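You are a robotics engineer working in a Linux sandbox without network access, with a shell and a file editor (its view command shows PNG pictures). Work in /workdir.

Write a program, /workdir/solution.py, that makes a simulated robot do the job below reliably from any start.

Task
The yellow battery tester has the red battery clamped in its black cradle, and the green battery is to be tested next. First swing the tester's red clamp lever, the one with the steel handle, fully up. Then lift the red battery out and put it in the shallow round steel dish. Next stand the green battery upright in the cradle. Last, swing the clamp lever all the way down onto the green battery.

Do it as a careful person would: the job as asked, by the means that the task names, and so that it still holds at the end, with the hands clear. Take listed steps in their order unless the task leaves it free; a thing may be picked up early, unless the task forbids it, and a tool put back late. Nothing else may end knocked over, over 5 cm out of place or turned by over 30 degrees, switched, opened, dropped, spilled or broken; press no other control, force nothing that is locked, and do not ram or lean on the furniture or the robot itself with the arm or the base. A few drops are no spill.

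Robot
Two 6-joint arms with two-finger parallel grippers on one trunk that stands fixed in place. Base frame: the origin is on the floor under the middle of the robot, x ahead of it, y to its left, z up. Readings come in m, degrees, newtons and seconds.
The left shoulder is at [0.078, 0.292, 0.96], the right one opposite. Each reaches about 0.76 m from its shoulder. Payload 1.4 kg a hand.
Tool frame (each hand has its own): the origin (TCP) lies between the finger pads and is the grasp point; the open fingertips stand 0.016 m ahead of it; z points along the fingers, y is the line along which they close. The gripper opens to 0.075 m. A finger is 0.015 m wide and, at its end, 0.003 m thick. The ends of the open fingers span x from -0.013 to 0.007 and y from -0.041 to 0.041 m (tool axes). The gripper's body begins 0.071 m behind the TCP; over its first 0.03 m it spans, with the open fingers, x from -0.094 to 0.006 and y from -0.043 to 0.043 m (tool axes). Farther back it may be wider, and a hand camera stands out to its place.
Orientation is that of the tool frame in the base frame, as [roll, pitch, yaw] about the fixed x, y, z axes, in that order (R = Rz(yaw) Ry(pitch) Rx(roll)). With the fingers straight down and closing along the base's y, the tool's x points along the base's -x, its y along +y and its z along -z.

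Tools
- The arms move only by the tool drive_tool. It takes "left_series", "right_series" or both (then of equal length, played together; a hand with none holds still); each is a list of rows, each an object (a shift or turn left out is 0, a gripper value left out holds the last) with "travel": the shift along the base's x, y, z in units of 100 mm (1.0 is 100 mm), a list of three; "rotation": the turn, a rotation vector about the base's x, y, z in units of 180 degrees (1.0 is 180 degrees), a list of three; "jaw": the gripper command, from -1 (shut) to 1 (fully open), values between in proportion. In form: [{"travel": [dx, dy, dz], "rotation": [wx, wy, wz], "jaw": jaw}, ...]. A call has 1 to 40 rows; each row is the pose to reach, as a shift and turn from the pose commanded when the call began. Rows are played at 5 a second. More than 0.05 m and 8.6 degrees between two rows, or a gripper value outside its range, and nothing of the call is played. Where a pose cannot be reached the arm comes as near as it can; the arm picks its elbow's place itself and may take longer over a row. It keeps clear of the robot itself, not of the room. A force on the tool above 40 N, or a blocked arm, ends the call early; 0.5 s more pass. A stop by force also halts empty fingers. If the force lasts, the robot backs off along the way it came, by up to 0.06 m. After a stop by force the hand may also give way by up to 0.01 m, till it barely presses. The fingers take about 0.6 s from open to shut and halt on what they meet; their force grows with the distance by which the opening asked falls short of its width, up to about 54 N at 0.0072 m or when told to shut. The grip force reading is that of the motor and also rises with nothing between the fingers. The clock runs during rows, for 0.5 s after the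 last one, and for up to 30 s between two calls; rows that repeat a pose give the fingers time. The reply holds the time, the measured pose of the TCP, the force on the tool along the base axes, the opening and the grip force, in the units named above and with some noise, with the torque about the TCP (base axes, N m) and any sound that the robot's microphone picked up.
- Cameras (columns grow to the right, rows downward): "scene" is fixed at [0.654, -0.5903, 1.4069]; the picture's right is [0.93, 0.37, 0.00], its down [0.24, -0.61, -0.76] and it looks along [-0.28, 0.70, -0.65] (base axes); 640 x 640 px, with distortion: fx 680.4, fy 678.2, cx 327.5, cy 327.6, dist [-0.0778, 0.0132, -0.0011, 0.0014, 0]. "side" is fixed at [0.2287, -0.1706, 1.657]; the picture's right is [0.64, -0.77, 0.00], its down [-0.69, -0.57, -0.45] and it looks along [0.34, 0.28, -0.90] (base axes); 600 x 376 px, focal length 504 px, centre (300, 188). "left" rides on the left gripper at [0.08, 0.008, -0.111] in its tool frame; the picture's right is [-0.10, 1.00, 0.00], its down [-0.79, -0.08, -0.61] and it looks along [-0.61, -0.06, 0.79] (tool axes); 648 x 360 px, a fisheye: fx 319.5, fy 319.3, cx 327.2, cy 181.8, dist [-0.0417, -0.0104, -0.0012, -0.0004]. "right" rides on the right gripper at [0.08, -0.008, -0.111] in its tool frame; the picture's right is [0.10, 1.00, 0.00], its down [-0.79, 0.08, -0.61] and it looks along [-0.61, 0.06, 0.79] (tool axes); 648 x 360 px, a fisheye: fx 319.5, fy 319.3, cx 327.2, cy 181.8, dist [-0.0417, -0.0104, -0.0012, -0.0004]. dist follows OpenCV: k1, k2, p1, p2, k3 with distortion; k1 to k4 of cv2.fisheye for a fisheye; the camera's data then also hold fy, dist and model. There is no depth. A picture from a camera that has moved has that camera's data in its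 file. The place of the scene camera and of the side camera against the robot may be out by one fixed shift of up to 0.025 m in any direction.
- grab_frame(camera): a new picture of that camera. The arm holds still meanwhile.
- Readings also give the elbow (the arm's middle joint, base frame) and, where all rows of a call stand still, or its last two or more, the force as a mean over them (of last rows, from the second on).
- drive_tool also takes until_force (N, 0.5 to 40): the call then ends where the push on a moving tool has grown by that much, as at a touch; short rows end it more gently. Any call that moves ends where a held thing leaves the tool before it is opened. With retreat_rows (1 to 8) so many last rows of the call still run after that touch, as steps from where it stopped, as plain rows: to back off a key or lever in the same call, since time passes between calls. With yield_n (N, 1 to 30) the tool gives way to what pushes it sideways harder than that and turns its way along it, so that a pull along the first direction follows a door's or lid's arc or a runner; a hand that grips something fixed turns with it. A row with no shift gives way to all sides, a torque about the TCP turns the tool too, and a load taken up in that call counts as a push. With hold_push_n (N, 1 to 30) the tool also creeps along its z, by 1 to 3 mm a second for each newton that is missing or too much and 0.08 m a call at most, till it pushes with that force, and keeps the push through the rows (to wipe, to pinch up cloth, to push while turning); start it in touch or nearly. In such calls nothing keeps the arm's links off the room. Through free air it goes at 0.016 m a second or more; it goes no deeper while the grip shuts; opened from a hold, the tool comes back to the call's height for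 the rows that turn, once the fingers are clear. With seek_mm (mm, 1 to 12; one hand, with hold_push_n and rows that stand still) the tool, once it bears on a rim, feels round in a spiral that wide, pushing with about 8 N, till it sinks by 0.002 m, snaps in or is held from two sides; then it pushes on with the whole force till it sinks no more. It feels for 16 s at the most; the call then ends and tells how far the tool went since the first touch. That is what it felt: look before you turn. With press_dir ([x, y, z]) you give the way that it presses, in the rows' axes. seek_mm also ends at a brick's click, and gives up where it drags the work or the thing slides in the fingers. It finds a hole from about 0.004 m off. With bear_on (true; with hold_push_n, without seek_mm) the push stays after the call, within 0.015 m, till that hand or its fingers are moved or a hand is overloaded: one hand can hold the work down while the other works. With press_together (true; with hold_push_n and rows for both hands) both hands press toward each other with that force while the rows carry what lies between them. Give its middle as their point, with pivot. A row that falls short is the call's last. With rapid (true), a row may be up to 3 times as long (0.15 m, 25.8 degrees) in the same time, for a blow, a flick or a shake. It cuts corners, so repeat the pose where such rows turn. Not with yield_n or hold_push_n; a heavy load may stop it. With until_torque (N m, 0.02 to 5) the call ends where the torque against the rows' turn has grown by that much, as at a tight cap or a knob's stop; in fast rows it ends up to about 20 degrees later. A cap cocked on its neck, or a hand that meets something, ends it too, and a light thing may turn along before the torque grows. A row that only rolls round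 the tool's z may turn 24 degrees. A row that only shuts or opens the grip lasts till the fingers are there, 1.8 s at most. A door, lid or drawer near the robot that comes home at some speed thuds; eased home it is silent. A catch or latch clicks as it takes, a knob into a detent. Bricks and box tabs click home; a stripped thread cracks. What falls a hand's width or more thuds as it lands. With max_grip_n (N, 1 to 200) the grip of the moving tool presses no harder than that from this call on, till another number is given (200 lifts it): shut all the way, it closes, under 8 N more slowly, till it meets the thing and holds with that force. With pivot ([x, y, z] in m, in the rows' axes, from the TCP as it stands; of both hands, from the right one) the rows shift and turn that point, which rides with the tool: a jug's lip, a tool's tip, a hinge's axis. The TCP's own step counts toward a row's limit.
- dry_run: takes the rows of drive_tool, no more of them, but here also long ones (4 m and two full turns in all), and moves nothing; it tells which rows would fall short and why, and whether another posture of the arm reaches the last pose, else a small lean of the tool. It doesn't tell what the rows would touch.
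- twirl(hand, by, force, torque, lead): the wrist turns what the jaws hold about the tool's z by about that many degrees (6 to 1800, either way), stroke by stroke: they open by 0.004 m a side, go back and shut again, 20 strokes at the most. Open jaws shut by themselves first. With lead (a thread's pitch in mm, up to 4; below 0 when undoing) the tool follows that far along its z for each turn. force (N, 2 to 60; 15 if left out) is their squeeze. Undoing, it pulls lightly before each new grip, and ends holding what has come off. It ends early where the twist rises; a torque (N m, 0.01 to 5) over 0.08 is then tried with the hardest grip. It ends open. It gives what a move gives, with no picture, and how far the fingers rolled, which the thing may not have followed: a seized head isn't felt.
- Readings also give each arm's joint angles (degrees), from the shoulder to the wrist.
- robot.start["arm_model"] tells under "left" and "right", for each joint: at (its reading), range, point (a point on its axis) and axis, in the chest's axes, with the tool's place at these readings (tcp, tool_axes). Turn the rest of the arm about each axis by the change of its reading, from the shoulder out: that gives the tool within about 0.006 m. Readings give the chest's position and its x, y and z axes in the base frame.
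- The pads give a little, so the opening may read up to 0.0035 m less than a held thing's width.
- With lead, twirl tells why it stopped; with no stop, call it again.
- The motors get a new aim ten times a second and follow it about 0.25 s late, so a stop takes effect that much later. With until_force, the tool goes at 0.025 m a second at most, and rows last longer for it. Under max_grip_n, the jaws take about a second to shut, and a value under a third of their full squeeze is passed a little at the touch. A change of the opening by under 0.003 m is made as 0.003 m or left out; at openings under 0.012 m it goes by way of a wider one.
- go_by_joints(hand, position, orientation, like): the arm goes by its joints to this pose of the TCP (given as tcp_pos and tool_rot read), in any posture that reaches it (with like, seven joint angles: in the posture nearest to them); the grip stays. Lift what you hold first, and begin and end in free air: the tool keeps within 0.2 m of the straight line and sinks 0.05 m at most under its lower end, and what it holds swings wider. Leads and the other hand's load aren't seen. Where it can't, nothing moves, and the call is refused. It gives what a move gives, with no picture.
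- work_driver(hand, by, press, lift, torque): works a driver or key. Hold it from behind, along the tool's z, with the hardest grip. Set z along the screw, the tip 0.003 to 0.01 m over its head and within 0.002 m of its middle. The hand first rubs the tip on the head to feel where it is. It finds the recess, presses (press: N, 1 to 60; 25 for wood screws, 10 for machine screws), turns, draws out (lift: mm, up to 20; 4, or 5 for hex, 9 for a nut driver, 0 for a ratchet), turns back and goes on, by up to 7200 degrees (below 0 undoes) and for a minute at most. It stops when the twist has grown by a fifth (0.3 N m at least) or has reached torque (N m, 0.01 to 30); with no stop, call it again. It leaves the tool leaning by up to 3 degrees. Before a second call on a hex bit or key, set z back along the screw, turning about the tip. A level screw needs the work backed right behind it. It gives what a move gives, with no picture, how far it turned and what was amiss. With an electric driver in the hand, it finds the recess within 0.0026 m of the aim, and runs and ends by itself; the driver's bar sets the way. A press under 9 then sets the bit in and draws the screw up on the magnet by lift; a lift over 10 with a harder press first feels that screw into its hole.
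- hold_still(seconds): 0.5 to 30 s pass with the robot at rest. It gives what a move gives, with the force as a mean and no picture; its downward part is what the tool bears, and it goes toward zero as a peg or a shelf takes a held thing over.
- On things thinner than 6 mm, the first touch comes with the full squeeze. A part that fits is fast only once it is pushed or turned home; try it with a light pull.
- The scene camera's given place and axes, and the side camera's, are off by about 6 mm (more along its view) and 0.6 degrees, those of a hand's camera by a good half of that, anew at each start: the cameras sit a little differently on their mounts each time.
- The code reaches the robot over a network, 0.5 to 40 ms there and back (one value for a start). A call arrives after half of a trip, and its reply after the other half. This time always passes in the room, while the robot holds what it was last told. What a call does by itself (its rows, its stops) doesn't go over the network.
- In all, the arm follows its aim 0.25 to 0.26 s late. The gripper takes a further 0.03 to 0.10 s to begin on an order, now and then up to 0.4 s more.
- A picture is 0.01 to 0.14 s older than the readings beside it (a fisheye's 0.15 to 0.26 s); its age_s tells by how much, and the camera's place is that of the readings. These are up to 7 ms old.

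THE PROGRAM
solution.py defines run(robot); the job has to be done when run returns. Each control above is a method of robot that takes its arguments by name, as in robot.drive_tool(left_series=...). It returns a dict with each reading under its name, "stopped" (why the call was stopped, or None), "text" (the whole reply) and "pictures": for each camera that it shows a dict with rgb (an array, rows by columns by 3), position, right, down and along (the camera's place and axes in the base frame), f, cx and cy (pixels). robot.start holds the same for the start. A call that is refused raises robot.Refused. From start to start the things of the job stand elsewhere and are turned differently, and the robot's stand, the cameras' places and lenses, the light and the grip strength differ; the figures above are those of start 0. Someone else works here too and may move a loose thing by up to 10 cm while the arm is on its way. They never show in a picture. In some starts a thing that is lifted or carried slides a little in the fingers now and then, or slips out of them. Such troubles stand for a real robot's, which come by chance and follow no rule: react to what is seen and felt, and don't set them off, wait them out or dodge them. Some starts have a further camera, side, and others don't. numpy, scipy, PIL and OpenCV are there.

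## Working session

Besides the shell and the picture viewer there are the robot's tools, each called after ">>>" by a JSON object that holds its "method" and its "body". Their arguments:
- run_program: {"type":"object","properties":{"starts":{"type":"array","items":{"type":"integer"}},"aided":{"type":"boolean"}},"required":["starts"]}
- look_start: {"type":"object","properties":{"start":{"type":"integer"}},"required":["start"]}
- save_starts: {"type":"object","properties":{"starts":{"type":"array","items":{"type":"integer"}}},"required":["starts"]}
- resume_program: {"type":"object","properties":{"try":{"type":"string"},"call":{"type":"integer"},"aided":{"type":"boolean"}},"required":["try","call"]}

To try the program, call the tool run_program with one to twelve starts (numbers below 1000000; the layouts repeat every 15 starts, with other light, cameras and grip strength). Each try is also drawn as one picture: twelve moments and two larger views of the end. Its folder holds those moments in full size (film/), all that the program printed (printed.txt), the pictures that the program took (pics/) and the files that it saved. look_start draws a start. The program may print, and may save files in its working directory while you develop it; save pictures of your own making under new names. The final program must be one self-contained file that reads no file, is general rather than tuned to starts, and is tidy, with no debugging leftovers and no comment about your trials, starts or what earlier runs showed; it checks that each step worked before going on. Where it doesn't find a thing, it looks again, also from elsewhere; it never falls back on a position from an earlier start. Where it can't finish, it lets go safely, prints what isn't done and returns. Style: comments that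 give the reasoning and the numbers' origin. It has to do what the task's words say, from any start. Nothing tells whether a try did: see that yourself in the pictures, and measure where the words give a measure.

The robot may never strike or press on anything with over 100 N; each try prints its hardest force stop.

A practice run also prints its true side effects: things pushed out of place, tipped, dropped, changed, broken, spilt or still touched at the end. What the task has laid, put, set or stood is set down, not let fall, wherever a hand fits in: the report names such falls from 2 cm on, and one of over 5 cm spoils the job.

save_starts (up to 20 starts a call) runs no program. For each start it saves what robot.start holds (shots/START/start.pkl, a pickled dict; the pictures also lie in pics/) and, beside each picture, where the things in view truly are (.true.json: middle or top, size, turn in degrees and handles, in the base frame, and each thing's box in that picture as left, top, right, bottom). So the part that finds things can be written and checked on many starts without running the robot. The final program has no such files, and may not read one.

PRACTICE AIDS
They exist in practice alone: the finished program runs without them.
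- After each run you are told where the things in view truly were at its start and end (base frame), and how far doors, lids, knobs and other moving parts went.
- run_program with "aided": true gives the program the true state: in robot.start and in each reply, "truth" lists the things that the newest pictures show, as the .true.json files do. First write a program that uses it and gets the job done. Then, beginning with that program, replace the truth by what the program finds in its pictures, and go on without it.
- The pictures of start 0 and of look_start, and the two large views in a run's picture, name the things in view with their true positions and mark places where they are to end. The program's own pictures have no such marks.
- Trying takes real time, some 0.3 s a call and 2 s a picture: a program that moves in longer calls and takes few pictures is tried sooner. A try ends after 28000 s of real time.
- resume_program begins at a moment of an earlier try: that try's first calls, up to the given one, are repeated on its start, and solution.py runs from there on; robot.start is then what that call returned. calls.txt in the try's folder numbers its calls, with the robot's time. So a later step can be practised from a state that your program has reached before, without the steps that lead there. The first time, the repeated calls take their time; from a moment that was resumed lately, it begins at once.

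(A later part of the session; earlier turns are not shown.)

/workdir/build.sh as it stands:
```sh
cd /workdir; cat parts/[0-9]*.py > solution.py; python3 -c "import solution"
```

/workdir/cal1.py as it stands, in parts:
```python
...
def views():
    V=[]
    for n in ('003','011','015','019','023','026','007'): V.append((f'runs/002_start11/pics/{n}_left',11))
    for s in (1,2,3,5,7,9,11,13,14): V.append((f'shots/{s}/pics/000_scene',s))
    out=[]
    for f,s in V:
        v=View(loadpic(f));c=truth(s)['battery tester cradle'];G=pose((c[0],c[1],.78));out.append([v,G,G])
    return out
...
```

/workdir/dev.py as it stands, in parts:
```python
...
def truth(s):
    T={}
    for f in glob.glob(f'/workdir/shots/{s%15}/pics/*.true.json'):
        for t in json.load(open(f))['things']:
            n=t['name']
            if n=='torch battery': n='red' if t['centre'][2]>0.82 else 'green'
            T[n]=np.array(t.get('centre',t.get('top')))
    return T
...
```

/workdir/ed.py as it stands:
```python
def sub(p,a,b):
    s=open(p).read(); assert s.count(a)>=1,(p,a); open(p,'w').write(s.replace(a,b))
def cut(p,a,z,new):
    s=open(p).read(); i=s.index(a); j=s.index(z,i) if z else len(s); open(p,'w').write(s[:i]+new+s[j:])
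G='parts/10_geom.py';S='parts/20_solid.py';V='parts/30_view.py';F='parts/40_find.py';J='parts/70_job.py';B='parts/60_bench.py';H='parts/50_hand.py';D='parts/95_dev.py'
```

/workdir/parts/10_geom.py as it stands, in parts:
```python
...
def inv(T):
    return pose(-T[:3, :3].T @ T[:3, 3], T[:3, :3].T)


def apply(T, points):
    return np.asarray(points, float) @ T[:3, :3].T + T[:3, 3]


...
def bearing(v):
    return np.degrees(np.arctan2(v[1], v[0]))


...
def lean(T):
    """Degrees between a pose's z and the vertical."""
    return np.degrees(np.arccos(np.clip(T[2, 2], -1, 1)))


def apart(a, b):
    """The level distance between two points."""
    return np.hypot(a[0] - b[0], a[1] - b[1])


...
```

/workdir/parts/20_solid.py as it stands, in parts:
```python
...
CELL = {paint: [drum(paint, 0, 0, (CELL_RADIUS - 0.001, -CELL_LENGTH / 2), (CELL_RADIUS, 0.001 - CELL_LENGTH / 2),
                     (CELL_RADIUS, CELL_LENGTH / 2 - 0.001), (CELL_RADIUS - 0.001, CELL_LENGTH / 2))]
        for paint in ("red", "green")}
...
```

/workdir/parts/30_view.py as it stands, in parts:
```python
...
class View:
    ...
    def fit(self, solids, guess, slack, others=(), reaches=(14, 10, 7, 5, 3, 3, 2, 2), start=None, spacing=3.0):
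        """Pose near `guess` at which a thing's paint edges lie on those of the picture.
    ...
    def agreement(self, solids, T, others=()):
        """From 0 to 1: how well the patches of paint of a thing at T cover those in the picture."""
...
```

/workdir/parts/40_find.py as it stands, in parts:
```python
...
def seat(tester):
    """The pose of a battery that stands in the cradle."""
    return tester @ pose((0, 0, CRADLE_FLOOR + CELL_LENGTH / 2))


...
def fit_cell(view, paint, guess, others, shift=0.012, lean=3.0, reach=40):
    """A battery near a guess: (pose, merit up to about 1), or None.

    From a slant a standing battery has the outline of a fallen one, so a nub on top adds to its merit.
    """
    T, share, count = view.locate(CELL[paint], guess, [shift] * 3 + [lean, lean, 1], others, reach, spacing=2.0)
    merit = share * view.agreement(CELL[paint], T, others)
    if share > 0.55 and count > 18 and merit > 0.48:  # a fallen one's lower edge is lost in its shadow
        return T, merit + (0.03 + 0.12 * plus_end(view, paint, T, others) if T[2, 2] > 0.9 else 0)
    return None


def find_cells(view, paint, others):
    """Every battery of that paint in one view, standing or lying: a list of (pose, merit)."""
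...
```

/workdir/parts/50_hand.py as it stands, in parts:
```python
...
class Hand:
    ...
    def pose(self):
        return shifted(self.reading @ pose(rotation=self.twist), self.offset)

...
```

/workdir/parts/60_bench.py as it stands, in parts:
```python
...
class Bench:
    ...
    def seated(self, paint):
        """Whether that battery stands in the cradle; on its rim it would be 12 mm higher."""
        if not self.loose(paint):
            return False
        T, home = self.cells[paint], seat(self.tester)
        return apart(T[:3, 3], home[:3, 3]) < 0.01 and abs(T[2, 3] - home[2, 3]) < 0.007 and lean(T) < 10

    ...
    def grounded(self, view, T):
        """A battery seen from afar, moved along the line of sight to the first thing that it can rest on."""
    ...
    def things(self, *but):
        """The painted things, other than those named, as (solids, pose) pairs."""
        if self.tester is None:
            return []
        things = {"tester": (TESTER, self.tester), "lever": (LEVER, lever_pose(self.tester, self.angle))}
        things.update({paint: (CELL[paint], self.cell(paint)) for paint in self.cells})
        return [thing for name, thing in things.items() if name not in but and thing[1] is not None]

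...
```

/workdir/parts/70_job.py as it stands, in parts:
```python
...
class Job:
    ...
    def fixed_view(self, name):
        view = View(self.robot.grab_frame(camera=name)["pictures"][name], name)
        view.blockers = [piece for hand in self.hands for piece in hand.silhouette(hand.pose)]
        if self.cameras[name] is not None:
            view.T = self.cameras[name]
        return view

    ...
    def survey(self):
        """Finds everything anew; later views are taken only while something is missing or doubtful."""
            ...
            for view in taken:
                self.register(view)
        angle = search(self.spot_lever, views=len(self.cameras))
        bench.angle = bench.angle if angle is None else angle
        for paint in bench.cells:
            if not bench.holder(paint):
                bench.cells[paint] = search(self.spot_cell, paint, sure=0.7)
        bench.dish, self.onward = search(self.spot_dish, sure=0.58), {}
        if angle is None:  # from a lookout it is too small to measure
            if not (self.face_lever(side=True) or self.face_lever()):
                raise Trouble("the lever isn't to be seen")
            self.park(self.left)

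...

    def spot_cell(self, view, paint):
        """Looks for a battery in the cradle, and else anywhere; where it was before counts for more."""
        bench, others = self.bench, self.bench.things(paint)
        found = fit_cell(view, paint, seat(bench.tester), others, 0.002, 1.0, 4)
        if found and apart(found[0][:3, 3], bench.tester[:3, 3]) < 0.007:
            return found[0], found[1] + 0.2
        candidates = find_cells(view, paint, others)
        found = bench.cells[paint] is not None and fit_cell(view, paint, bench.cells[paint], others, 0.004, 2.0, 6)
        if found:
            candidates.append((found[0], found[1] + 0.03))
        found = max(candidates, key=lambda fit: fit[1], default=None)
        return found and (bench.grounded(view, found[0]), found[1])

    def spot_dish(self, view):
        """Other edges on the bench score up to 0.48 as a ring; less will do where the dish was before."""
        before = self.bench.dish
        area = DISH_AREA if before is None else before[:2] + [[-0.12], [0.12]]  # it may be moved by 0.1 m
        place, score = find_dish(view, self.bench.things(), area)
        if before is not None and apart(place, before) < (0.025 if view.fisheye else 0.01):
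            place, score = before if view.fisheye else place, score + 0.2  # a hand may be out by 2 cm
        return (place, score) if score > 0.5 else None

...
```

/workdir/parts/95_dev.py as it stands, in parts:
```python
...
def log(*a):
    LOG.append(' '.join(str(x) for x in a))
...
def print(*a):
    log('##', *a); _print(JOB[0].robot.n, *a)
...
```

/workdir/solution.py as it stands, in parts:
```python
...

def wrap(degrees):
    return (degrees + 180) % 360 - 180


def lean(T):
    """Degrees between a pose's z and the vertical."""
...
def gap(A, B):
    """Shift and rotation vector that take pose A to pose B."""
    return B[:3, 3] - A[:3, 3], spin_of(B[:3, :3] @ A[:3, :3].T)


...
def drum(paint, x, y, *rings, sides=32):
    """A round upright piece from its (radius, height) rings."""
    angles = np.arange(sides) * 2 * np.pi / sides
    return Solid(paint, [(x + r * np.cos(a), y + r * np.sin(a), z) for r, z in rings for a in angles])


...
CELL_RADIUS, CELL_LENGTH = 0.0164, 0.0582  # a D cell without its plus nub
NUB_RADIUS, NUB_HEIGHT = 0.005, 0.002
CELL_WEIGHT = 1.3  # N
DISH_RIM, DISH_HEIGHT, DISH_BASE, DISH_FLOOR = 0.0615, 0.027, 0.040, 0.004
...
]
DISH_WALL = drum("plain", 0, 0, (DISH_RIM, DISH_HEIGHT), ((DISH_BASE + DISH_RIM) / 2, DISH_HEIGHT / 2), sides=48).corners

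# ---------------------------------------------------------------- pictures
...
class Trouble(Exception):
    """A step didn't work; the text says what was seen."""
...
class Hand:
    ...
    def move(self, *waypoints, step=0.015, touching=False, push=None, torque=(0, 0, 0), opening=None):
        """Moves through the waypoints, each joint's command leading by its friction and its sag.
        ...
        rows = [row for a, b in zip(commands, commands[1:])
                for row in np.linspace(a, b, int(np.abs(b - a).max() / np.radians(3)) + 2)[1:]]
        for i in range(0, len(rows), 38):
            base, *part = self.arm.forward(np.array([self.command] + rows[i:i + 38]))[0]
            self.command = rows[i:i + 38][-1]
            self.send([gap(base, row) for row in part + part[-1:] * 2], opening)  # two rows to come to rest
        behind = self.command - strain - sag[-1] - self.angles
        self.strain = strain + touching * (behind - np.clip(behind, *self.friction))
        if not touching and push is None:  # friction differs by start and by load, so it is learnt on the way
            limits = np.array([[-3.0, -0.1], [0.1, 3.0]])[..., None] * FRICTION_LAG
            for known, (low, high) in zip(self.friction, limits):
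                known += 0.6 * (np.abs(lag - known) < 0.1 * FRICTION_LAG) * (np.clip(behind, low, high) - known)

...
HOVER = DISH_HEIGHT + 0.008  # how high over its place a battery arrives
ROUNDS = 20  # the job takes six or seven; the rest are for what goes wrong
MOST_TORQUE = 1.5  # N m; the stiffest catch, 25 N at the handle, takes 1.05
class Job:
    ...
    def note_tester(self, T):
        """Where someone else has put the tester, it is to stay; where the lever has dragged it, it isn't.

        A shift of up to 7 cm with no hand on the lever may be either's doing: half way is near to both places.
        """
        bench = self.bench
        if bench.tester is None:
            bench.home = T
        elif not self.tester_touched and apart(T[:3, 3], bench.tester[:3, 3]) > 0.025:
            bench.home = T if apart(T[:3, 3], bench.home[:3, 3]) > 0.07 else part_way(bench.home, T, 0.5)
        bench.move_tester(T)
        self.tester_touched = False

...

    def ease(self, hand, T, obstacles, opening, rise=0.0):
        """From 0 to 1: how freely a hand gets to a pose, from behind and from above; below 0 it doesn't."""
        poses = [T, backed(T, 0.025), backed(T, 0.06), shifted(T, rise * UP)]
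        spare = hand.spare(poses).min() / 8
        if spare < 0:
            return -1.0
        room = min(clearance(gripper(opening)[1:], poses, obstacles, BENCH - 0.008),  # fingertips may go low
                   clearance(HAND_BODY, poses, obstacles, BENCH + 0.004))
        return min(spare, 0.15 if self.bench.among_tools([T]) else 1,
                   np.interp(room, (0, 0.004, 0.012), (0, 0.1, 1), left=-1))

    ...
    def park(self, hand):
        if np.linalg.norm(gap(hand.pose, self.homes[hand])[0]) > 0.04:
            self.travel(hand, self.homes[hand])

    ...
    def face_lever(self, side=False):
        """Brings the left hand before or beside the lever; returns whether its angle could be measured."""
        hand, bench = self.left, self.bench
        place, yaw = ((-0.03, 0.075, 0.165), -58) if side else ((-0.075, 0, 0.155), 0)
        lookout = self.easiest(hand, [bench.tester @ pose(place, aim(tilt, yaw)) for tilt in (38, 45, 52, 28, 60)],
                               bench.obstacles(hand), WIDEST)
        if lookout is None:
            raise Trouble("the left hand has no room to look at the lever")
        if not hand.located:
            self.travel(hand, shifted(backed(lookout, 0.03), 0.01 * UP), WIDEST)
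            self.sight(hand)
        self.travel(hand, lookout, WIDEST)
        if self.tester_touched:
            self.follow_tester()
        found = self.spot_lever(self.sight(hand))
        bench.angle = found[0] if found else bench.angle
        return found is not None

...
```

```bash
cd /workdir; python - <<'P'
import re
n=0
for l in open('runs/029_start66/log.txt'):
    m=re.match(r'\s*(?:SURVEY )?(\d+) ',l)
    if m:n=int(m.group(1))
    if (n in (133,137,169,170,205,206,221,222,260,261,277,278)) and ' move ' not in l: print(re.sub(r'\s+',' ',l)[:200])
P
ls runs/029_start66/pics | grep -e scene -e side | tr '\n' ' '; cat ov.py | head -30
```

```text
 133 scene loc tester sh 0.99 n 186 d [ 1.7 -0.4 0. ] [ 0. -0. -0.3] LEV 98.8 B[0.295, -0.155, 0.814] t0 B[0.448, 0.118, 0.837] t0 
 133 lever scene [97.02, 0.85] LEV 98.8 B[0.295, -0.155, 0.814] t0 B[0.448, 0.118, 0.837] t0 
 133 scene loc red sh 0.00 n 0 d [0. 0. 0.] [0. 0. 0.] 
 find_cells scene red [(array([-160.7, -276. , 27.3]), np.float64(1.0), np.float64(0.99))] 
 133 scene loc red sh 1.00 n 59 d [-0.4 0.1 -0.7] [0.3 0.5 0. ] 
 133 scene loc green sh 0.93 n 25 d [-0.1 -1. -0.5] [-0.1 0.1 0. ] 
 133 dish scene [-159.1 -275.7 0. ] 0.70 
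SURVEY 133 tester [428.6 133.1 780. ] 0.2 lev 97.0 {'red': (array([-152.7, -277.5, 33.3]), 1), 'green': (array([-0.2, -1. , 55.6]), 0)} dish [-159.1 -275.7 0. ] cpu 30 
 TESTER off home [-3.4 2.2] 0.3 
MOVED tester [28.3 34.7 0. ] 
## Step: swing the lever down 
 > face_lever [] 
 137 scene loc tester sh 0.99 n 184 d [-28.2 -34.7 0. ] [ 0. -0. -0.] LEV 98.8 B[0.295, -0.155, 0.814] t0 B[0.448, 0.118, 0.837] t0 
 137 lever scene [96.97, 0.89] LEV 98.8 B[0.295, -0.155, 0.814] t0 B[0.448, 0.118, 0.837] t0 
 137 scene loc red sh 0.00 n 0 d [0. 0. 0.] [0. 0. 0.] 
 find_cells scene red [(array([-160.5, -276.1, 27.4]), np.float64(1.0), np.float64(1.0))] 
 137 scene loc red sh 1.00 n 59 d [-0.5 0.1 -0.5] [0.2 0.5 0. ] 
 137 scene loc green sh 0.93 n 25 d [-0.2 -1. -0.4] [-0.1 0.1 0. ] 
 137 dish scene [-159. -275.8 0. ] 0.71 
SURVEY 137 tester [428.6 133.1 780. ] 0.2 lev 97.0 {'red': (array([-152.4, -277.6, 33.4]), 1), 'green': (array([-0.2, -1. , 55.7]), 0)} dish [-159. -275.8 0. ] cpu 33 
 TESTER off home [-15.8 -16.2] 0.1 
## Step: swing the lever down 
 > face_lever [] 
 170 scene loc tester sh 0.99 n 191 d [ 6.2 -0.2 0.1] [ 0. -0. -0.8] LEV 1.2 B[0.295, -0.155, 0.814] t0 B[0.47, 0.134, 0.837] t0 
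 170 lever scene [2.03, 0.96] LEV 1.2 B[0.295, -0.155, 0.814] t0 B[0.47, 0.134, 0.837] t0 
 170 scene loc red sh 0.00 n 0 d [0. 0. 0.] [0. 0. 0.] 
 find_cells scene red [(array([-178. , -294.9, 27.3]), np.float64(1.0), np.float64(1.0))] 
 170 scene loc red sh 1.00 n 59 d [-0.6 0.1 -0.4] [0.2 0.5 0. ] 
 170 scene loc green sh 0.89 n 17 d [-0.1 -0.6 -0.3] [-0. 0. 0.] 
 find_cells scene green [] 
 170 scene loc green sh 1.00 n 19 d [ 0.4 -0. -0.5] [-0.1 0.1 -0. ] 
 170 dish scene [-176.3 -294.6 0. ] 0.71 
SURVEY 170 tester [450.6 149.1 780. ] -0.8 lev 2.0 {'red': (array([-169.4, -296.3, 33.5]), 2), 'green': (array([15.2, -9.8, 68.2]), 0)} dish [-176.3 -294.6 0. ] cpu 42 
 TESTER off home [ 6.2 -0.2] -0.8 
## Step: swing the lever up 
 > work_catch [1] 
 > face_lever [] 
 206 scene loc tester sh 0.99 n 188 d [-8.8 2. 0.1] [ 0. -0. 1.2] LEV 12.9 B[0.295, -0.155, 0.814] t0 B[0.461, 0.136, 0.837] t0 
 206 lever scene [14.16, 0.96] LEV 12.9 B[0.295, -0.155, 0.814] t0 B[0.461, 0.136, 0.837] t0 
 206 scene loc red sh 0.00 n 0 d [0. 0. 0.] [0. 0. 0.] 
 find_cells scene red [(array([-175.1, -293.2, 27.4]), np.float64(1.0), np.float64(1.0))] 
 206 scene loc red sh 1.00 n 59 d [-0.5 0.1 -0.4] [0.2 0.5 0. ] 
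 206 scene loc green sh 0.95 n 20 d [-0. -0.8 -0.6] [-0.1 0.1 0. ] 
 206 dish scene [-173.6 -293. 0. ] 0.70 
SURVEY 206 tester [441.8 151.2 780. ] 0.4 lev 14.2 {'red': (array([-166.6, -294.9, 33.7]), 2), 'green': (array([-0. , -0.8, 55.5]), 0)} dish [-173.6 -293. 0. ] cpu 48 
 TESTER off home [-2.6 1.8] 0.4 
## Step: swing the lever down 
 > face_lever [] 
 222 scene loc tester sh 0.99 n 191 d [ 1.7 -0.5 0.1] [ 0. -0. 0.1] LEV 1.2 B[0.295, -0.155, 0.814] t0 B[0.466, 0.134, 0.837] t0 
 222 lever scene [2.2, 1.0] LEV 1.2 B[0.295, -0.155, 0.814] t0 B[0.466, 0.134, 0.837] t0 
 222 scene loc red sh 0.00 n 0 d [0. 0. 0.] [0. 0. 0.] 
 find_cells scene red [(array([-178. , -291.9, 27.3]), np.float64(1.0), np.float64(0.99))] 
 222 scene loc red sh 1.00 n 58 d [-0.5 0.1 -0.4] [0.2 0.5 0. ] 
 222 scene loc green sh 0.90 n 18 d [-0. -0.6 -0.4] [-0.1 0.1 0. ] 
 find_cells scene green [] 
 222 scene loc green sh 1.00 n 19 d [ 0.2 -0.2 -0.4] [-0.3 0.2 0. ] 
 222 dish scene [-176.3 -291.6 0. ] 0.71 
SURVEY 222 tester [446.1 148.9 780. ] 0.1 lev 2.2 {'red': (array([-169.1, -293.5, 33.8]), 2), 'green': (array([ 15.3, -10.1, 68.2]), 0)} dish [-176.3 -291.6 0. ] cpu 53 
 TESTER off home [ 1.7 -0.5] 0.1 
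## Step: swing the lever up 
 > work_catch [1] 
 > face_lever [] 
 261 scene loc tester sh 1.00 n 191 d [-8.4 1.3 0.1] [ 0. -0. 2.5] LEV 13.8 B[0.295, -0.155, 0.814] t0 B[0.457, 0.135, 0.837] t0 
 261 lever scene [15.32, 0.98] LEV 13.8 B[0.295, -0.155, 0.814] t0 B[0.457, 0.135, 0.837] t0 
 261 scene loc red sh 0.00 n 0 d [0. 0. 0.] [0. 0. 0.] 
 find_cells scene red [(array([-182.2, -285.5, 27.3]), np.float64(1.0), np.float64(0.99))] 
 261 scene loc red sh 1.00 n 58 d [-0.5 0.1 -0.4] [0.2 0.4 0. ] 
 261 scene loc green sh 1.00 n 21 d [-0.1 -0.7 -0.4] [ 0. 0. -0.] 
 261 dish scene [-180.5 -285.4 0. ] 0.71 
SURVEY 261 tester [437.7 150.2 780. ] 2.6 lev 15.3 {'red': (array([-173.2, -287.6, 33.9]), 3), 'green': (array([-0.1, -0.7, 55.7]), 0)} dish [-180.5 -285.4 0. ] cpu 60 
 TESTER off home [-6.7 0.8] 2.6 
## Step: swing the lever down 
 > face_lever [] 
 278 scene loc tester sh 0.99 n 193 d [ 4.4 -3.3 0.1] [ 0. -0. 0.2] LEV 1.2 B[0.295, -0.155, 0.814] t0 B[0.468, 0.131, 0.837] t0 
 278 lever scene [2.22, 1.0] LEV 1.2 B[0.295, -0.155, 0.814] t0 B[0.468, 0.131, 0.837] t0 
 278 scene loc red sh 0.00 n 0 d [0. 0. 0.] [0. 0. 0.] 
 find_cells scene red [(array([-181. , -288.8, 27.3]), np.float64(1.0), np.float64(0.99))] 
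 278 scene loc red sh 1.00 n 58 d [-0.4 0.1 -0.3] [0.1 0.4 0. ] 
 278 scene loc green sh 1.00 n 19 d [-0.1 -0.6 -0.3] [-0.1 0.1 0. ] 
 278 dish scene [-179.4 -288.6 0. ] 0.71 
SURVEY 278 tester [448.8 146.1 780. ] 0.2 lev 2.2 {'red': (array([-171.8, -290.5, 34. ]), 3), 'green': (array([-0.1, -0.6, 55.8]), 0)} dish [-179.4 -288.6 0. ] cpu 65 
 TESTER off home [ 4.4 -3.3] 0.2 
## Done: the red battery is in the dish, and the green one is clamped in the cradle. 
000_scene.json 000_scene.png 000_side.json 000_side.png 005_scene.json 005_scene.png 006_side.json 006_side.png 054_scene.json 054_scene.png 074_scene.json 074_scene.png 090_scene.json 090_scene.png 093_scene.json 093_scene.png 108_scene.json 108_scene.png 111_scene.json 111_scene.png 127_scene.json 127_scene.png 159_scene.json 159_scene.png 164_scene.json 164_scene.png 184_scene.json 184_scene.png 200_scene.json 200_scene.png 239_scene.json 239_scene.png 256_scene.json 256_scene.png 297_scene.json 297_scene.png 315_scene.json 315_scene.png # python ov.py RUN call... : pictures with the fitted (and guessed) things drawn in
from dev import *
run=sys.argv[1];V=pickle.load(open(f'runs/{run}/views.pkl','rb'));ims=[];lab=[]
grabs=[int(l.split()[0]) for l in open(f'runs/{run}/calls.txt') if 'grab_frame' in l]
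files=[f[:-4] for f in sorted(glob.glob(f'runs/{run}/pics/*.png')) if '/000_' not in f];print(len(grabs),len(files))
for a in sys.argv[2:]:
    n,_,ang=a.partition(':');n=int(n)
    vs=[v for v in V if v[0]==n];cam=vs[0][1]
    p=loadpic(files[grabs.index(n)]);v=View(p,cam);print(n,p.get('age_s'))
    im=None
    for _,_,T,what,F,G in vs[:1]:
        v.T=T
        it=[(TESTER,F)]+([(LEVER,lever_pose(F,float(ang)))] if ang else []) if what=='tester' else [(CELL[what],F)]
        im=draw(v,it,2)
    ims.append(im);lab.append(n)
sheet(ims,2,(800,int(800*ims[0].shape[0]/ims[0].shape[1])),labels=lab)
```

```bash
cd /workdir; python - <<'P'
from ed import *
sub(F,'''    From a slant a standing battery has the outline of a fallen one, so a nub on top adds to its merit.
''','''    From a slant a standing battery has the outline of a fallen one, so a nub on top adds to its merit.
    Its whole outline has 40 points or more; one that is mostly hidden has less merit.
''')
sub(F,'''    merit = share * view.agreement(CELL[paint], T, others)
    if share > 0.55 and count > 18 and merit > 0.48:''','''    merit = share * view.agreement(CELL[paint], T, others) - 0.02 * max(26 - count, 0)
    if share > 0.55 and count > 11 and merit > 0.48:''')
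cut(J,'    def spot_cell(self, view, paint):','    def spot_dish','''    def spot_cell(self, view, paint):
        """Looks for a battery in the cradle, and else anywhere; where it was before counts for more."""
        bench, others = self.bench, self.bench.things(paint)
        found = fit_cell(view, paint, seat(bench.tester), others, 0.002, 1.0, 4)
        if found and apart(found[0][:3, 3], bench.tester[:3, 3]) < 0.007:
            return found[0], found[1] + 0.2
        candidates = find_cells(view, paint, others)
        found = bench.cells[paint] is not None and fit_cell(view, paint, bench.cells[paint], others, 0.004, 2.0, 6)
        if found:
            candidates.append((found[0], found[1] + 0.03))
        if not candidates:
            return None
        T, merit = max(candidates, key=lambda fit: fit[1])
        T = bench.grounded(view, T)
        # On the cradle's rim it looks much as it does inside, so that verdict calls for further views.
        return T, merit - 0.4 * (apart(T[:3, 3], bench.tester[:3, 3]) < 0.03)

''')
P
sh build.sh; cat t_find.py; cat dev.py | head -60
```

```text
from dev import *
import time
class Rb: pass
for s in map(int,sys.argv[1:]):
    st=pickle.load(open(f'shots/{s}/start.pkl','rb'));tr=truth(s);rb=Rb();rb.start=st
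    for c in st['pictures']:
        t0=time.time()
        if c in('left','right'): h=Hand(rb,c);v=h.see(st['pictures'][c]);sl=[.03,.03,.012,3,3,20]
        else: v=View(st['pictures'][c]);sl=[.03,.03,.02,.7,.7,20]
        f=find_tester(v,1,'red',sl);t1=time.time()
        W=pose(tr['battery tester cradle']-(0,0,.027));out=f'{s:2d} {c:5s}'
        if f:
            out+=' T %s %.1f n%d'%((1000*(f[0]-W)[:3,3]).round(),bearing(f[0][:3,0]),f[1]);v.T=W@inv(f[0])@v.T
            a=find_lever(v,W,[(TESTER,W),(CELL['red'],seat(W))]);out+=' lev %s'%(a and round(a,1))
        else: out+=' T none'
        oth=[(TESTER,W)]+tester_parts(W,1,'red')
        g=find_cells(v,'green',oth);t2=time.time()
        out+=' G '+' '.join('%s z%.1f m%.2f'%((1000*(T[:3,3]-tr['green'])).round(),T[2,2],m) for T,m in g)
        d,sc=find_dish(v,oth);out+=' D %s %.2f'%(d is not None and (1000*(d-tr['steel parts dish'])[:2]).round(),sc)
        print(out,' t %.1f %.1f %.1f'%(t1-t0,t2-t1,time.time()-t2),flush=True)
import glob,json,pickle,sys,os
for f in sorted(glob.glob('/workdir/parts/[0-8]*.py')): exec(compile(open(f).read(),f,'exec'))
np.set_printoptions(precision=4,suppress=True,linewidth=170)
def loadpic(path):
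    p=json.load(open(path+'.json'));p['rgb']=cv2.imread(path+'.png')[:,:,::-1].copy();return p
def truth(s):
    T={}
    for f in glob.glob(f'/workdir/shots/{s%15}/pics/*.true.json'):
        for t in json.load(open(f))['things']:
            n=t['name']
            if n=='torch battery': n='red' if t['centre'][2]>0.82 else 'green'
            T[n]=np.array(t.get('centre',t.get('top')))
    return T
def draw(v,items,z=3,crop=None,flip=None,edges=False):
    im=cv2.resize(np.clip(v.rgb,0,255).astype(np.uint8)[:,:,::-1],None,fx=z,fy=z,interpolation=cv2.INTER_CUBIC)
    allp=[]
    for k,(solids,T) in enumerate(items):
        if edges:
            P,N,C=v.edges(solids,T,items[:k]+items[k+1:]); px=v.project(apply(T,P)) if len(P) else np.zeros((0,2))
        else:
            px=[v.outline(s,T,2.5) for s in solids]; px=np.vstack([l[3] for l in px if l is not None]+[np.zeros((0,2))])
        allp.append(px)
        for p in px: cv2.circle(im,tuple(((p+.5)*z-.5).round().astype(int).tolist()),1,[(255,255,0),(255,0,255),(0,255,0)][k%3],-1)
    if crop=='auto':
        a=np.vstack(allp);c=(a.min(0)+a.max(0))/2;h=(a.max(0)-a.min(0)).max()/2+8;crop=(c[0]-h,c[1]-h,c[0]+h,c[1]+h)
    if crop is not None:
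        x0,y0,x1,y1=[int(c*z) for c in crop];im=cv2.copyMakeBorder(im,900,900,900,900,cv2.BORDER_CONSTANT)[y0+900:y1+900,x0+900:x1+900]
    return im[::-1,::-1] if (v.fisheye if flip is None else flip) else im
def sheet(ims,cols,size,name='v/a.png',labels=None):
    ims=[np.ascontiguousarray(cv2.resize(i,size,interpolation=cv2.INTER_AREA)) for i in ims]
    if labels:
        for i,l in zip(ims,labels): cv2.putText(i,str(l),(4,16),0,0.55,(0,0,0),3);cv2.putText(i,str(l),(4,16),0,0.55,(0,255,255),1)
    while len(ims)%cols: ims.append(np.zeros_like(ims[0]))
    cv2.imwrite('/workdir/'+name,np.vstack([np.hstack(ims[i:i+cols]) for i in range(0,len(ims),cols)]))
```

>>> {"method": "save_starts", "body": {"starts": [100,101,102,103,104,105,106,107,108,109,110,111,112,113,114,115,116,117,118,119]}}

```text
shots/100: start.pkl, pics/000_scene.true.json, pics/000_right.true.json, pics/000_left.true.json, pics/000_side.true.json
shots/101: start.pkl, pics/000_scene.true.json, pics/000_right.true.json, pics/000_left.true.json, pics/000_side.true.json
shots/102: start.pkl, pics/000_scene.true.json, pics/000_right.true.json, pics/000_left.true.json, pics/000_side.true.json
shots/103: start.pkl, pics/000_scene.true.json, pics/000_right.true.json, pics/000_left.true.json, pics/000_side.true.json
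shots/104: start.pkl, pics/000_scene.true.json, pics/000_right.true.json, pics/000_left.true.json, pics/000_side.true.json
shots/105: start.pkl, pics/000_scene.true.json, pics/000_right.true.json, pics/000_left.true.json, pics/000_side.true.json
shots/106: start.pkl, pics/000_scene.true.json, pics/000_right.true.json, pics/000_left.true.json, pics/000_side.true.json
shots/107: start.pkl, pics/000_scene.true.json, pics/000_right.true.json, pics/000_left.true.json, pics/000_side.true.json
shots/108: start.pkl, pics/000_scene.true.json, pics/000_right.true.json, pics/000_left.true.json, pics/000_side.true.json
shots/109: start.pkl, pics/000_scene.true.json, pics/000_right.true.json, pics/000_left.true.json, pics/000_side.true.json
shots/110: start.pkl, pics/000_scene.true.json, pics/000_right.true.json, pics/000_left.true.json, pics/000_side.true.json
shots/111: start.pkl, pics/000_scene.true.json, pics/000_right.true.json, pics/000_left.true.json, pics/000_side.true.json
shots/112: start.pkl, pics/000_scene.true.json, pics/000_right.true.json, pics/000_left.true.json, pics/000_side.true.json
shots/113: start.pkl, pics/000_scene.true.json, pics/000_right.true.json, pics/000_left.true.json, pics/000_side.true.json
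shots/114: start.pkl, pics/000_scene.true.json, pics/000_right.true.json, pics/000_left.true.json, pics/000_side.true.json
shots/115: start.pkl, pics/000_scene.true.json, pics/000_right.true.json, pics/000_left.true.json, pics/000_side.true.json
shots/116: start.pkl, pics/000_scene.true.json, pics/000_right.true.json, pics/000_left.true.json, pics/000_side.true.json
shots/117: start.pkl, pics/000_scene.true.json, pics/000_right.true.json, pics/000_left.true.json, pics/000_side.true.json
shots/118: start.pkl, pics/000_scene.true.json, pics/000_right.true.json, pics/000_left.true.json, pics/000_side.true.json
shots/119: start.pkl, pics/000_scene.true.json, pics/000_right.true.json, pics/000_left.true.json, pics/000_side.true.json
```

>>> {"method": "save_starts", "body": {"starts": [120,121,122,123,124,125,126,127,128,129,130,131,132,133,134,135,136,137,138,139]}}

```text
shots/120: start.pkl, pics/000_scene.true.json, pics/000_right.true.json, pics/000_left.true.json, pics/000_side.true.json
shots/121: start.pkl, pics/000_scene.true.json, pics/000_right.true.json, pics/000_left.true.json, pics/000_side.true.json
shots/122: start.pkl, pics/000_scene.true.json, pics/000_right.true.json, pics/000_left.true.json, pics/000_side.true.json
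shots/123: start.pkl, pics/000_scene.true.json, pics/000_right.true.json, pics/000_left.true.json, pics/000_side.true.json
shots/124: start.pkl, pics/000_scene.true.json, pics/000_right.true.json, pics/000_left.true.json, pics/000_side.true.json
shots/125: start.pkl, pics/000_scene.true.json, pics/000_right.true.json, pics/000_left.true.json, pics/000_side.true.json
shots/126: start.pkl, pics/000_scene.true.json, pics/000_right.true.json, pics/000_left.true.json, pics/000_side.true.json
shots/127: start.pkl, pics/000_scene.true.json, pics/000_right.true.json, pics/000_left.true.json, pics/000_side.true.json
shots/128: start.pkl, pics/000_scene.true.json, pics/000_right.true.json, pics/000_left.true.json, pics/000_side.true.json
shots/129: start.pkl, pics/000_scene.true.json, pics/000_right.true.json, pics/000_left.true.json, pics/000_side.true.json
shots/130: start.pkl, pics/000_scene.true.json, pics/000_right.true.json, pics/000_left.true.json, pics/000_side.true.json
shots/131: start.pkl, pics/000_scene.true.json, pics/000_right.true.json, pics/000_left.true.json, pics/000_side.true.json
shots/132: start.pkl, pics/000_scene.true.json, pics/000_right.true.json, pics/000_left.true.json, pics/000_side.true.json
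shots/133: start.pkl, pics/000_scene.true.json, pics/000_right.true.json, pics/000_left.true.json, pics/000_side.true.json
shots/134: start.pkl, pics/000_scene.true.json, pics/000_right.true.json, pics/000_left.true.json, pics/000_side.true.json
shots/135: start.pkl, pics/000_scene.true.json, pics/000_right.true.json, pics/000_left.true.json, pics/000_side.true.json
shots/136: start.pkl, pics/000_scene.true.json, pics/000_right.true.json, pics/000_left.true.json, pics/000_side.true.json
shots/137: start.pkl, pics/000_scene.true.json, pics/000_right.true.json, pics/000_left.true.json, pics/000_side.true.json
shots/138: start.pkl, pics/000_scene.true.json, pics/000_right.true.json, pics/000_left.true.json, pics/000_side.true.json
shots/139: start.pkl, pics/000_scene.true.json, pics/000_right.true.json, pics/000_left.true.json, pics/000_side.true.json
```

```bash
cd /workdir; cat > t_surv.py <<'P'
# python t_surv.py FROM TO : first survey on saved starts, fixed cameras only; prints what is off
from dev import *
import dev
class Rb:
    Refused=KeyError
    def grab_frame(s,camera): s.used.append(camera); return s.start
for s in range(int(sys.argv[1]),int(sys.argv[2])):
  st=pickle.load(open(f'shots/{s}/start.pkl','rb'));tr=truth(s)
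  for cams in (('scene','side'),('scene',)):
    if cams[-1] not in st['pictures']: print(s,'no side');continue
    rb=Rb();rb.used=[];rb.start=dict(st,pictures={k:v for k,v in st['pictures'].items() if k in cams+('left','right')})
    j=Job(rb);b=j.bench;more=[]
    def av():
        for n in j.cameras: yield j.fixed_view(n)
        more.append('HANDS')
    j.all_views=av;j.face_lever=lambda **k:more.append('FACE') or True;j.park=lambda h:None
    try: j.survey()
    except Trouble as e: print(s,cams,e);continue
    W=pose(tr['battery tester cradle']-(0,0,.027));C=W@inv(b.tester)
    e=lambda p,q:None if p is None else round(1000*apart(apply(C,p),q))
    g=b.cells['green'];eg=e(None if g is None else g[:3,3],tr['green']);ed=e(b.dish,tr['steel parts dish'])
    bad=more or not b.seated('red') or eg is None or eg>8 or lean(g)>10 or ed is None or ed>8 or abs(b.angle-1.2)>2 or abs(bearing(b.tester[:3,0]))>2.5 or not all(h.mount_known for h in j.hands)
    if bad: print(s,cams,more,'yaw %.1f lev %.1f'%(bearing(b.tester[:3,0]),b.angle),'red',b.seated('red'),'green',eg,g is not None and round(lean(g)),'dish',ed,[h.mount_known for h in j.hands],np.round(st['pictures']['scene']['position'],2),flush=True)
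print('end')
P
(timeout 570 python t_surv.py 100 120 > o1.txt 2>&1 &) ; timeout 570 python t_surv.py 120 140 > o2.txt 2>&1; sleep 20; cat o1.txt o2.txt; df -h /workdir | tail -1
```

```text
109 ('scene',) ['HANDS'] yaw -0.1 lev 1.0 red True green 1 1 dish None [True, True] [ 0.5  -0.5   1.54]
111 ('scene',) ['HANDS'] yaw 0.1 lev 1.4 red True green 0 0 dish None [True, True] [ 0.37 -0.57  1.49]
113 ('scene', 'side') [] yaw 0.5 lev -0.9 red True green 0 1 dish 2 [True, True] [ 0.81 -0.06  1.52]
113 ('scene',) [] yaw 0.5 lev -0.9 red True green 0 1 dish 2 [True, True] [ 0.81 -0.06  1.52]
end
126 ('scene', 'side') [] yaw -0.3 lev 3.4 red True green 1 1 dish 3 [True, True] [ 0.77 -0.19  1.51]
126 ('scene',) [] yaw -0.3 lev 3.4 red True green 1 1 dish 3 [True, True] [ 0.77 -0.19  1.51]
127 ('scene',) ['HANDS'] yaw -0.2 lev 2.1 red True green 3 0 dish 2 [True, True] [0.17 0.64 1.33]
133 ('scene',) ['HANDS'] yaw -0.2 lev 2.2 red True green 1 1 dish None [True, True] [ 0.43 -0.47  1.58]
136 ('scene', 'side') ['HANDS'] yaw 0.4 lev 1.4 red True green 1 0 dish None [True, True] [ 0.27 -0.55  1.49]
136 ('scene',) ['HANDS'] yaw 0.4 lev 1.4 red True green 1 0 dish None [True, True] [ 0.27 -0.55  1.49]
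139 ('scene',) ['HANDS'] yaw -0.3 lev 2.0 red True green 2 0 dish None [True, True] [ 0.1  -0.44  1.58]
end
/dev/vda        252G  4.2G   77G   6% /
```

```bash
cd /workdir; grep -h "lever scene" runs/0[12]*/log.txt | grep -o "LEV [0-9.]*" | awk '$2>1.3 && $2<12 {print $2}' | sort -n | tr '\n' ' '; python - <<'P'
from ed import *
sub(J,'''        if angle is None:  # from a lookout it is too small to measure
''','''        # From afar the angle is good to 2.5 degrees, which may not tell a shut lever from one on its catch.
        if angle is None or 3 < angle < 7:
''')
P
sh build.sh; grep -n "face_lever(side=True) or" -B8 -A4 parts/70_job.py
```

```text
6.8 7.1 8.7 8.8 11.1 11.5 11.7 11.7 124-        angle = search(self.spot_lever, views=len(self.cameras))
125-        bench.angle = bench.angle if angle is None else angle
126-        for paint in bench.cells:
127-            if not bench.holder(paint):
128-                bench.cells[paint] = search(self.spot_cell, paint, sure=0.7)
129-        bench.dish, self.onward = search(self.spot_dish, sure=0.58), {}
130-        # From afar the angle is good to 2.5 degrees, which may not tell a shut lever from one on its catch.
131-        if angle is None or 3 < angle < 7:
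132:            if not (self.face_lever(side=True) or self.face_lever()):
133-                raise Trouble("the lever isn't to be seen")
134-            self.park(self.left)
135-
136-    def note_tester(self, T):
```

```bash
cd /workdir; python - <<'P'
from ed import *
cut(J,'        # From afar the angle is good','    def note_tester','''        # From afar the angle is good to 2.5 degrees, which may not tell a shut lever from one on its catch.
        if (angle is None or 3 < angle < 7) and not self.laden():
            if not (self.face_lever(side=True) or self.face_lever()) and angle is None:
                raise Trouble("the lever isn't to be seen")
            self.park(self.left)

''')
sub(J,'''        hand, bench = self.left, self.bench
        place, yaw = ((-0.03''','''        hand, bench = self.left, self.bench
        if self.laden():
            raise Trouble("the hands aren't free for the lever")
        place, yaw = ((-0.03''')
sub(J,'''    def ease(self, hand, T, obstacles''','''    def laden(self):
        return any(hand.carrying for hand in self.hands)

    def ease(self, hand, T, obstacles''')
sub(J,'''        bench = self.bench
        if not hand.located or abs(lean(hand.pose) - lean(target)) > 25 or np.linalg.norm(gap(hand.pose, target)[1]) > 1.2:
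''','''        bench, turned = self.bench, np.degrees(np.linalg.norm(gap(hand.pose, target)[1]))
        if not hand.located or abs(lean(hand.pose) - lean(target)) > 25 or turned > 70:
''')
sub(J,'ROUNDS = 20  # the job takes six or seven; the rest are for what goes wrong','ROUNDS = 20  # the job takes five or six; the rest are for what goes wrong')
sub(H,'# friction differs by start and by load, so it is learnt on the way','# friction varies, also with the load, so it is learnt on the way')
sub(S,'''DISH_WALL = drum("plain", 0, 0, (DISH_RIM, DISH_HEIGHT), ((DISH_BASE + DISH_RIM) / 2, DISH_HEIGHT / 2), sides=48).corners''','''DISH_WALL = drum("plain", 0, 0, (DISH_RIM, DISH_HEIGHT), ((DISH_BASE + DISH_RIM) / 2, DISH_HEIGHT / 2),
                 sides=48).corners''')
s=open(G).read()
open(G,'w').write('''"""Changes the battery in the tester: lever up, red battery into the dish, green one in, lever down.

Seeing. The tester, its lever and the batteries are modelled as convex pieces of known size and paint. A pose is
found by fitting the model's paint edges to a picture; the steel dish is found by its two circles. The cameras'
stated places and the arms' readings are out by more than the cradle's play, so the tester serves as the
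landmark for all of them, and a hand looks at it anew before each close move.

Moving. The joints are soft and sticky and the force reading is coarse, so the moves are planned in joint angles
that lead by friction and sag, and forces are set and felt as the joints' lag behind their command.

Working. Each round clears the hands, finds everything anew, and does the first step that the pictures show to be
left. That checks the step before it, and also takes care of a battery that slipped or a thing that was moved.
"""

'''+s)
P
cat > final.sh <<'P'
cd /workdir; cat parts/[1-7]*.py > solution.py; python3 -c "import solution"; awk 'length>120 {print FNR": "length}' solution.py
P
sh final.sh; python -m pyflakes solution.py 2>&1 | head -3; python - <<'P'
import ast,re,collections
s=open('/workdir/solution.py').read();t=ast.parse(s)
names=collections.Counter(re.findall(r'[A-Za-z_]\w*',re.sub(r'#.*','',s)))
defs=set()
for n in ast.walk(t):
    if isinstance(n,(ast.FunctionDef,ast.ClassDef)): defs.add(n.name)
    if isinstance(n,ast.Name) and isinstance(n.ctx,ast.Store): defs.add(n.id)
    if isinstance(n,ast.Attribute) and isinstance(n.ctx,ast.Store): defs.add(n.attr)
    if isinstance(n,ast.alias): defs.add(n.asname or n.name)
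print([d for d in defs if names[d]<2])
for f in ast.walk(t):
    if isinstance(f,ast.FunctionDef):
        loads={n.id for n in ast.walk(f) if isinstance(n,ast.Name) and isinstance(n.ctx,ast.Load)}
        st={n.id for n in ast.walk(f) if isinstance(n,ast.Name) and isinstance(n.ctx,ast.Store)}|{a.arg for a in f.args.args}
        u=st-loads-{'_','self'}
        if u: print(f.name,u)
P
grep -n -i -w -e start -e starts -e trial -e runs -e tried solution.py | grep -e '#' -e '"""'; wc solution.py
```

```text
python3.13: No module named pyflakes
['wrap', 'NUB_RADIUS']
1493:        while abs(by) > 6 and hand.spare([self.swung(start, by)])[0] < 0:  # a close look may cost reach
1815:        """The cradle leaves 2.5 mm a side; a battery that meets the rim is tried again a little aside."""
1863:        """Runs a step and returns whether it worked; if not, says what was seen."""
 1899 12392 99011 solution.py
```

```bash
cd /workdir; python - <<'P'
from ed import *
sub(G,'''def wrap(degrees):
    return (degrees + 180) % 360 - 180


''','')
sub(S,'NUB_RADIUS, NUB_HEIGHT = 0.005, 0.002','NUB_HEIGHT = 0.002')
P
python t_plan.py - 1 0 2 13 | cut -c1-200; sh final.sh; mkdir -p old/v7; cp parts/* solution.py old/v7/; grep -c "truth\|pickle\|open(" solution.py
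```

```text
0 0  T [0.6  0.07] G [0.   0.09] D [ 0.51 -0.18] l50/-22 l45/-13 [52/35 y-54] S-77(0,0)/72>15 H78>49 P78>84 P78>100 P48>71 P42>36 H42>7 S-82(0,0)/65>1 minspare 1  [] 0 Done: the red battery is in the 
2 0  T [ 0.55 -0.04] G [0.   0.12] D [ 0.46 -0.26] r54/13 l45/-24 [52/35 y-54] S-77(0,0)/60>15 H78>44 P78>73 P78>100 P48>71 P48>42 H48>14 H60>7 S-87(0,0)/65>1 minspare 1  [] 0 Done: the red battery is
13 0  T [0.6  0.11] G [0.   0.12] D [ 0.51 -0.11] l45/10 l45/-7 H78>1 [45/59 y-58] S-77(-7,9)/65>15 H78>55 P78>90 P78>100 P42>65 P36>25 H48>7 S-82(0,0)/65>1 minspare 1  [] 0 Done: the red battery is i
0
```

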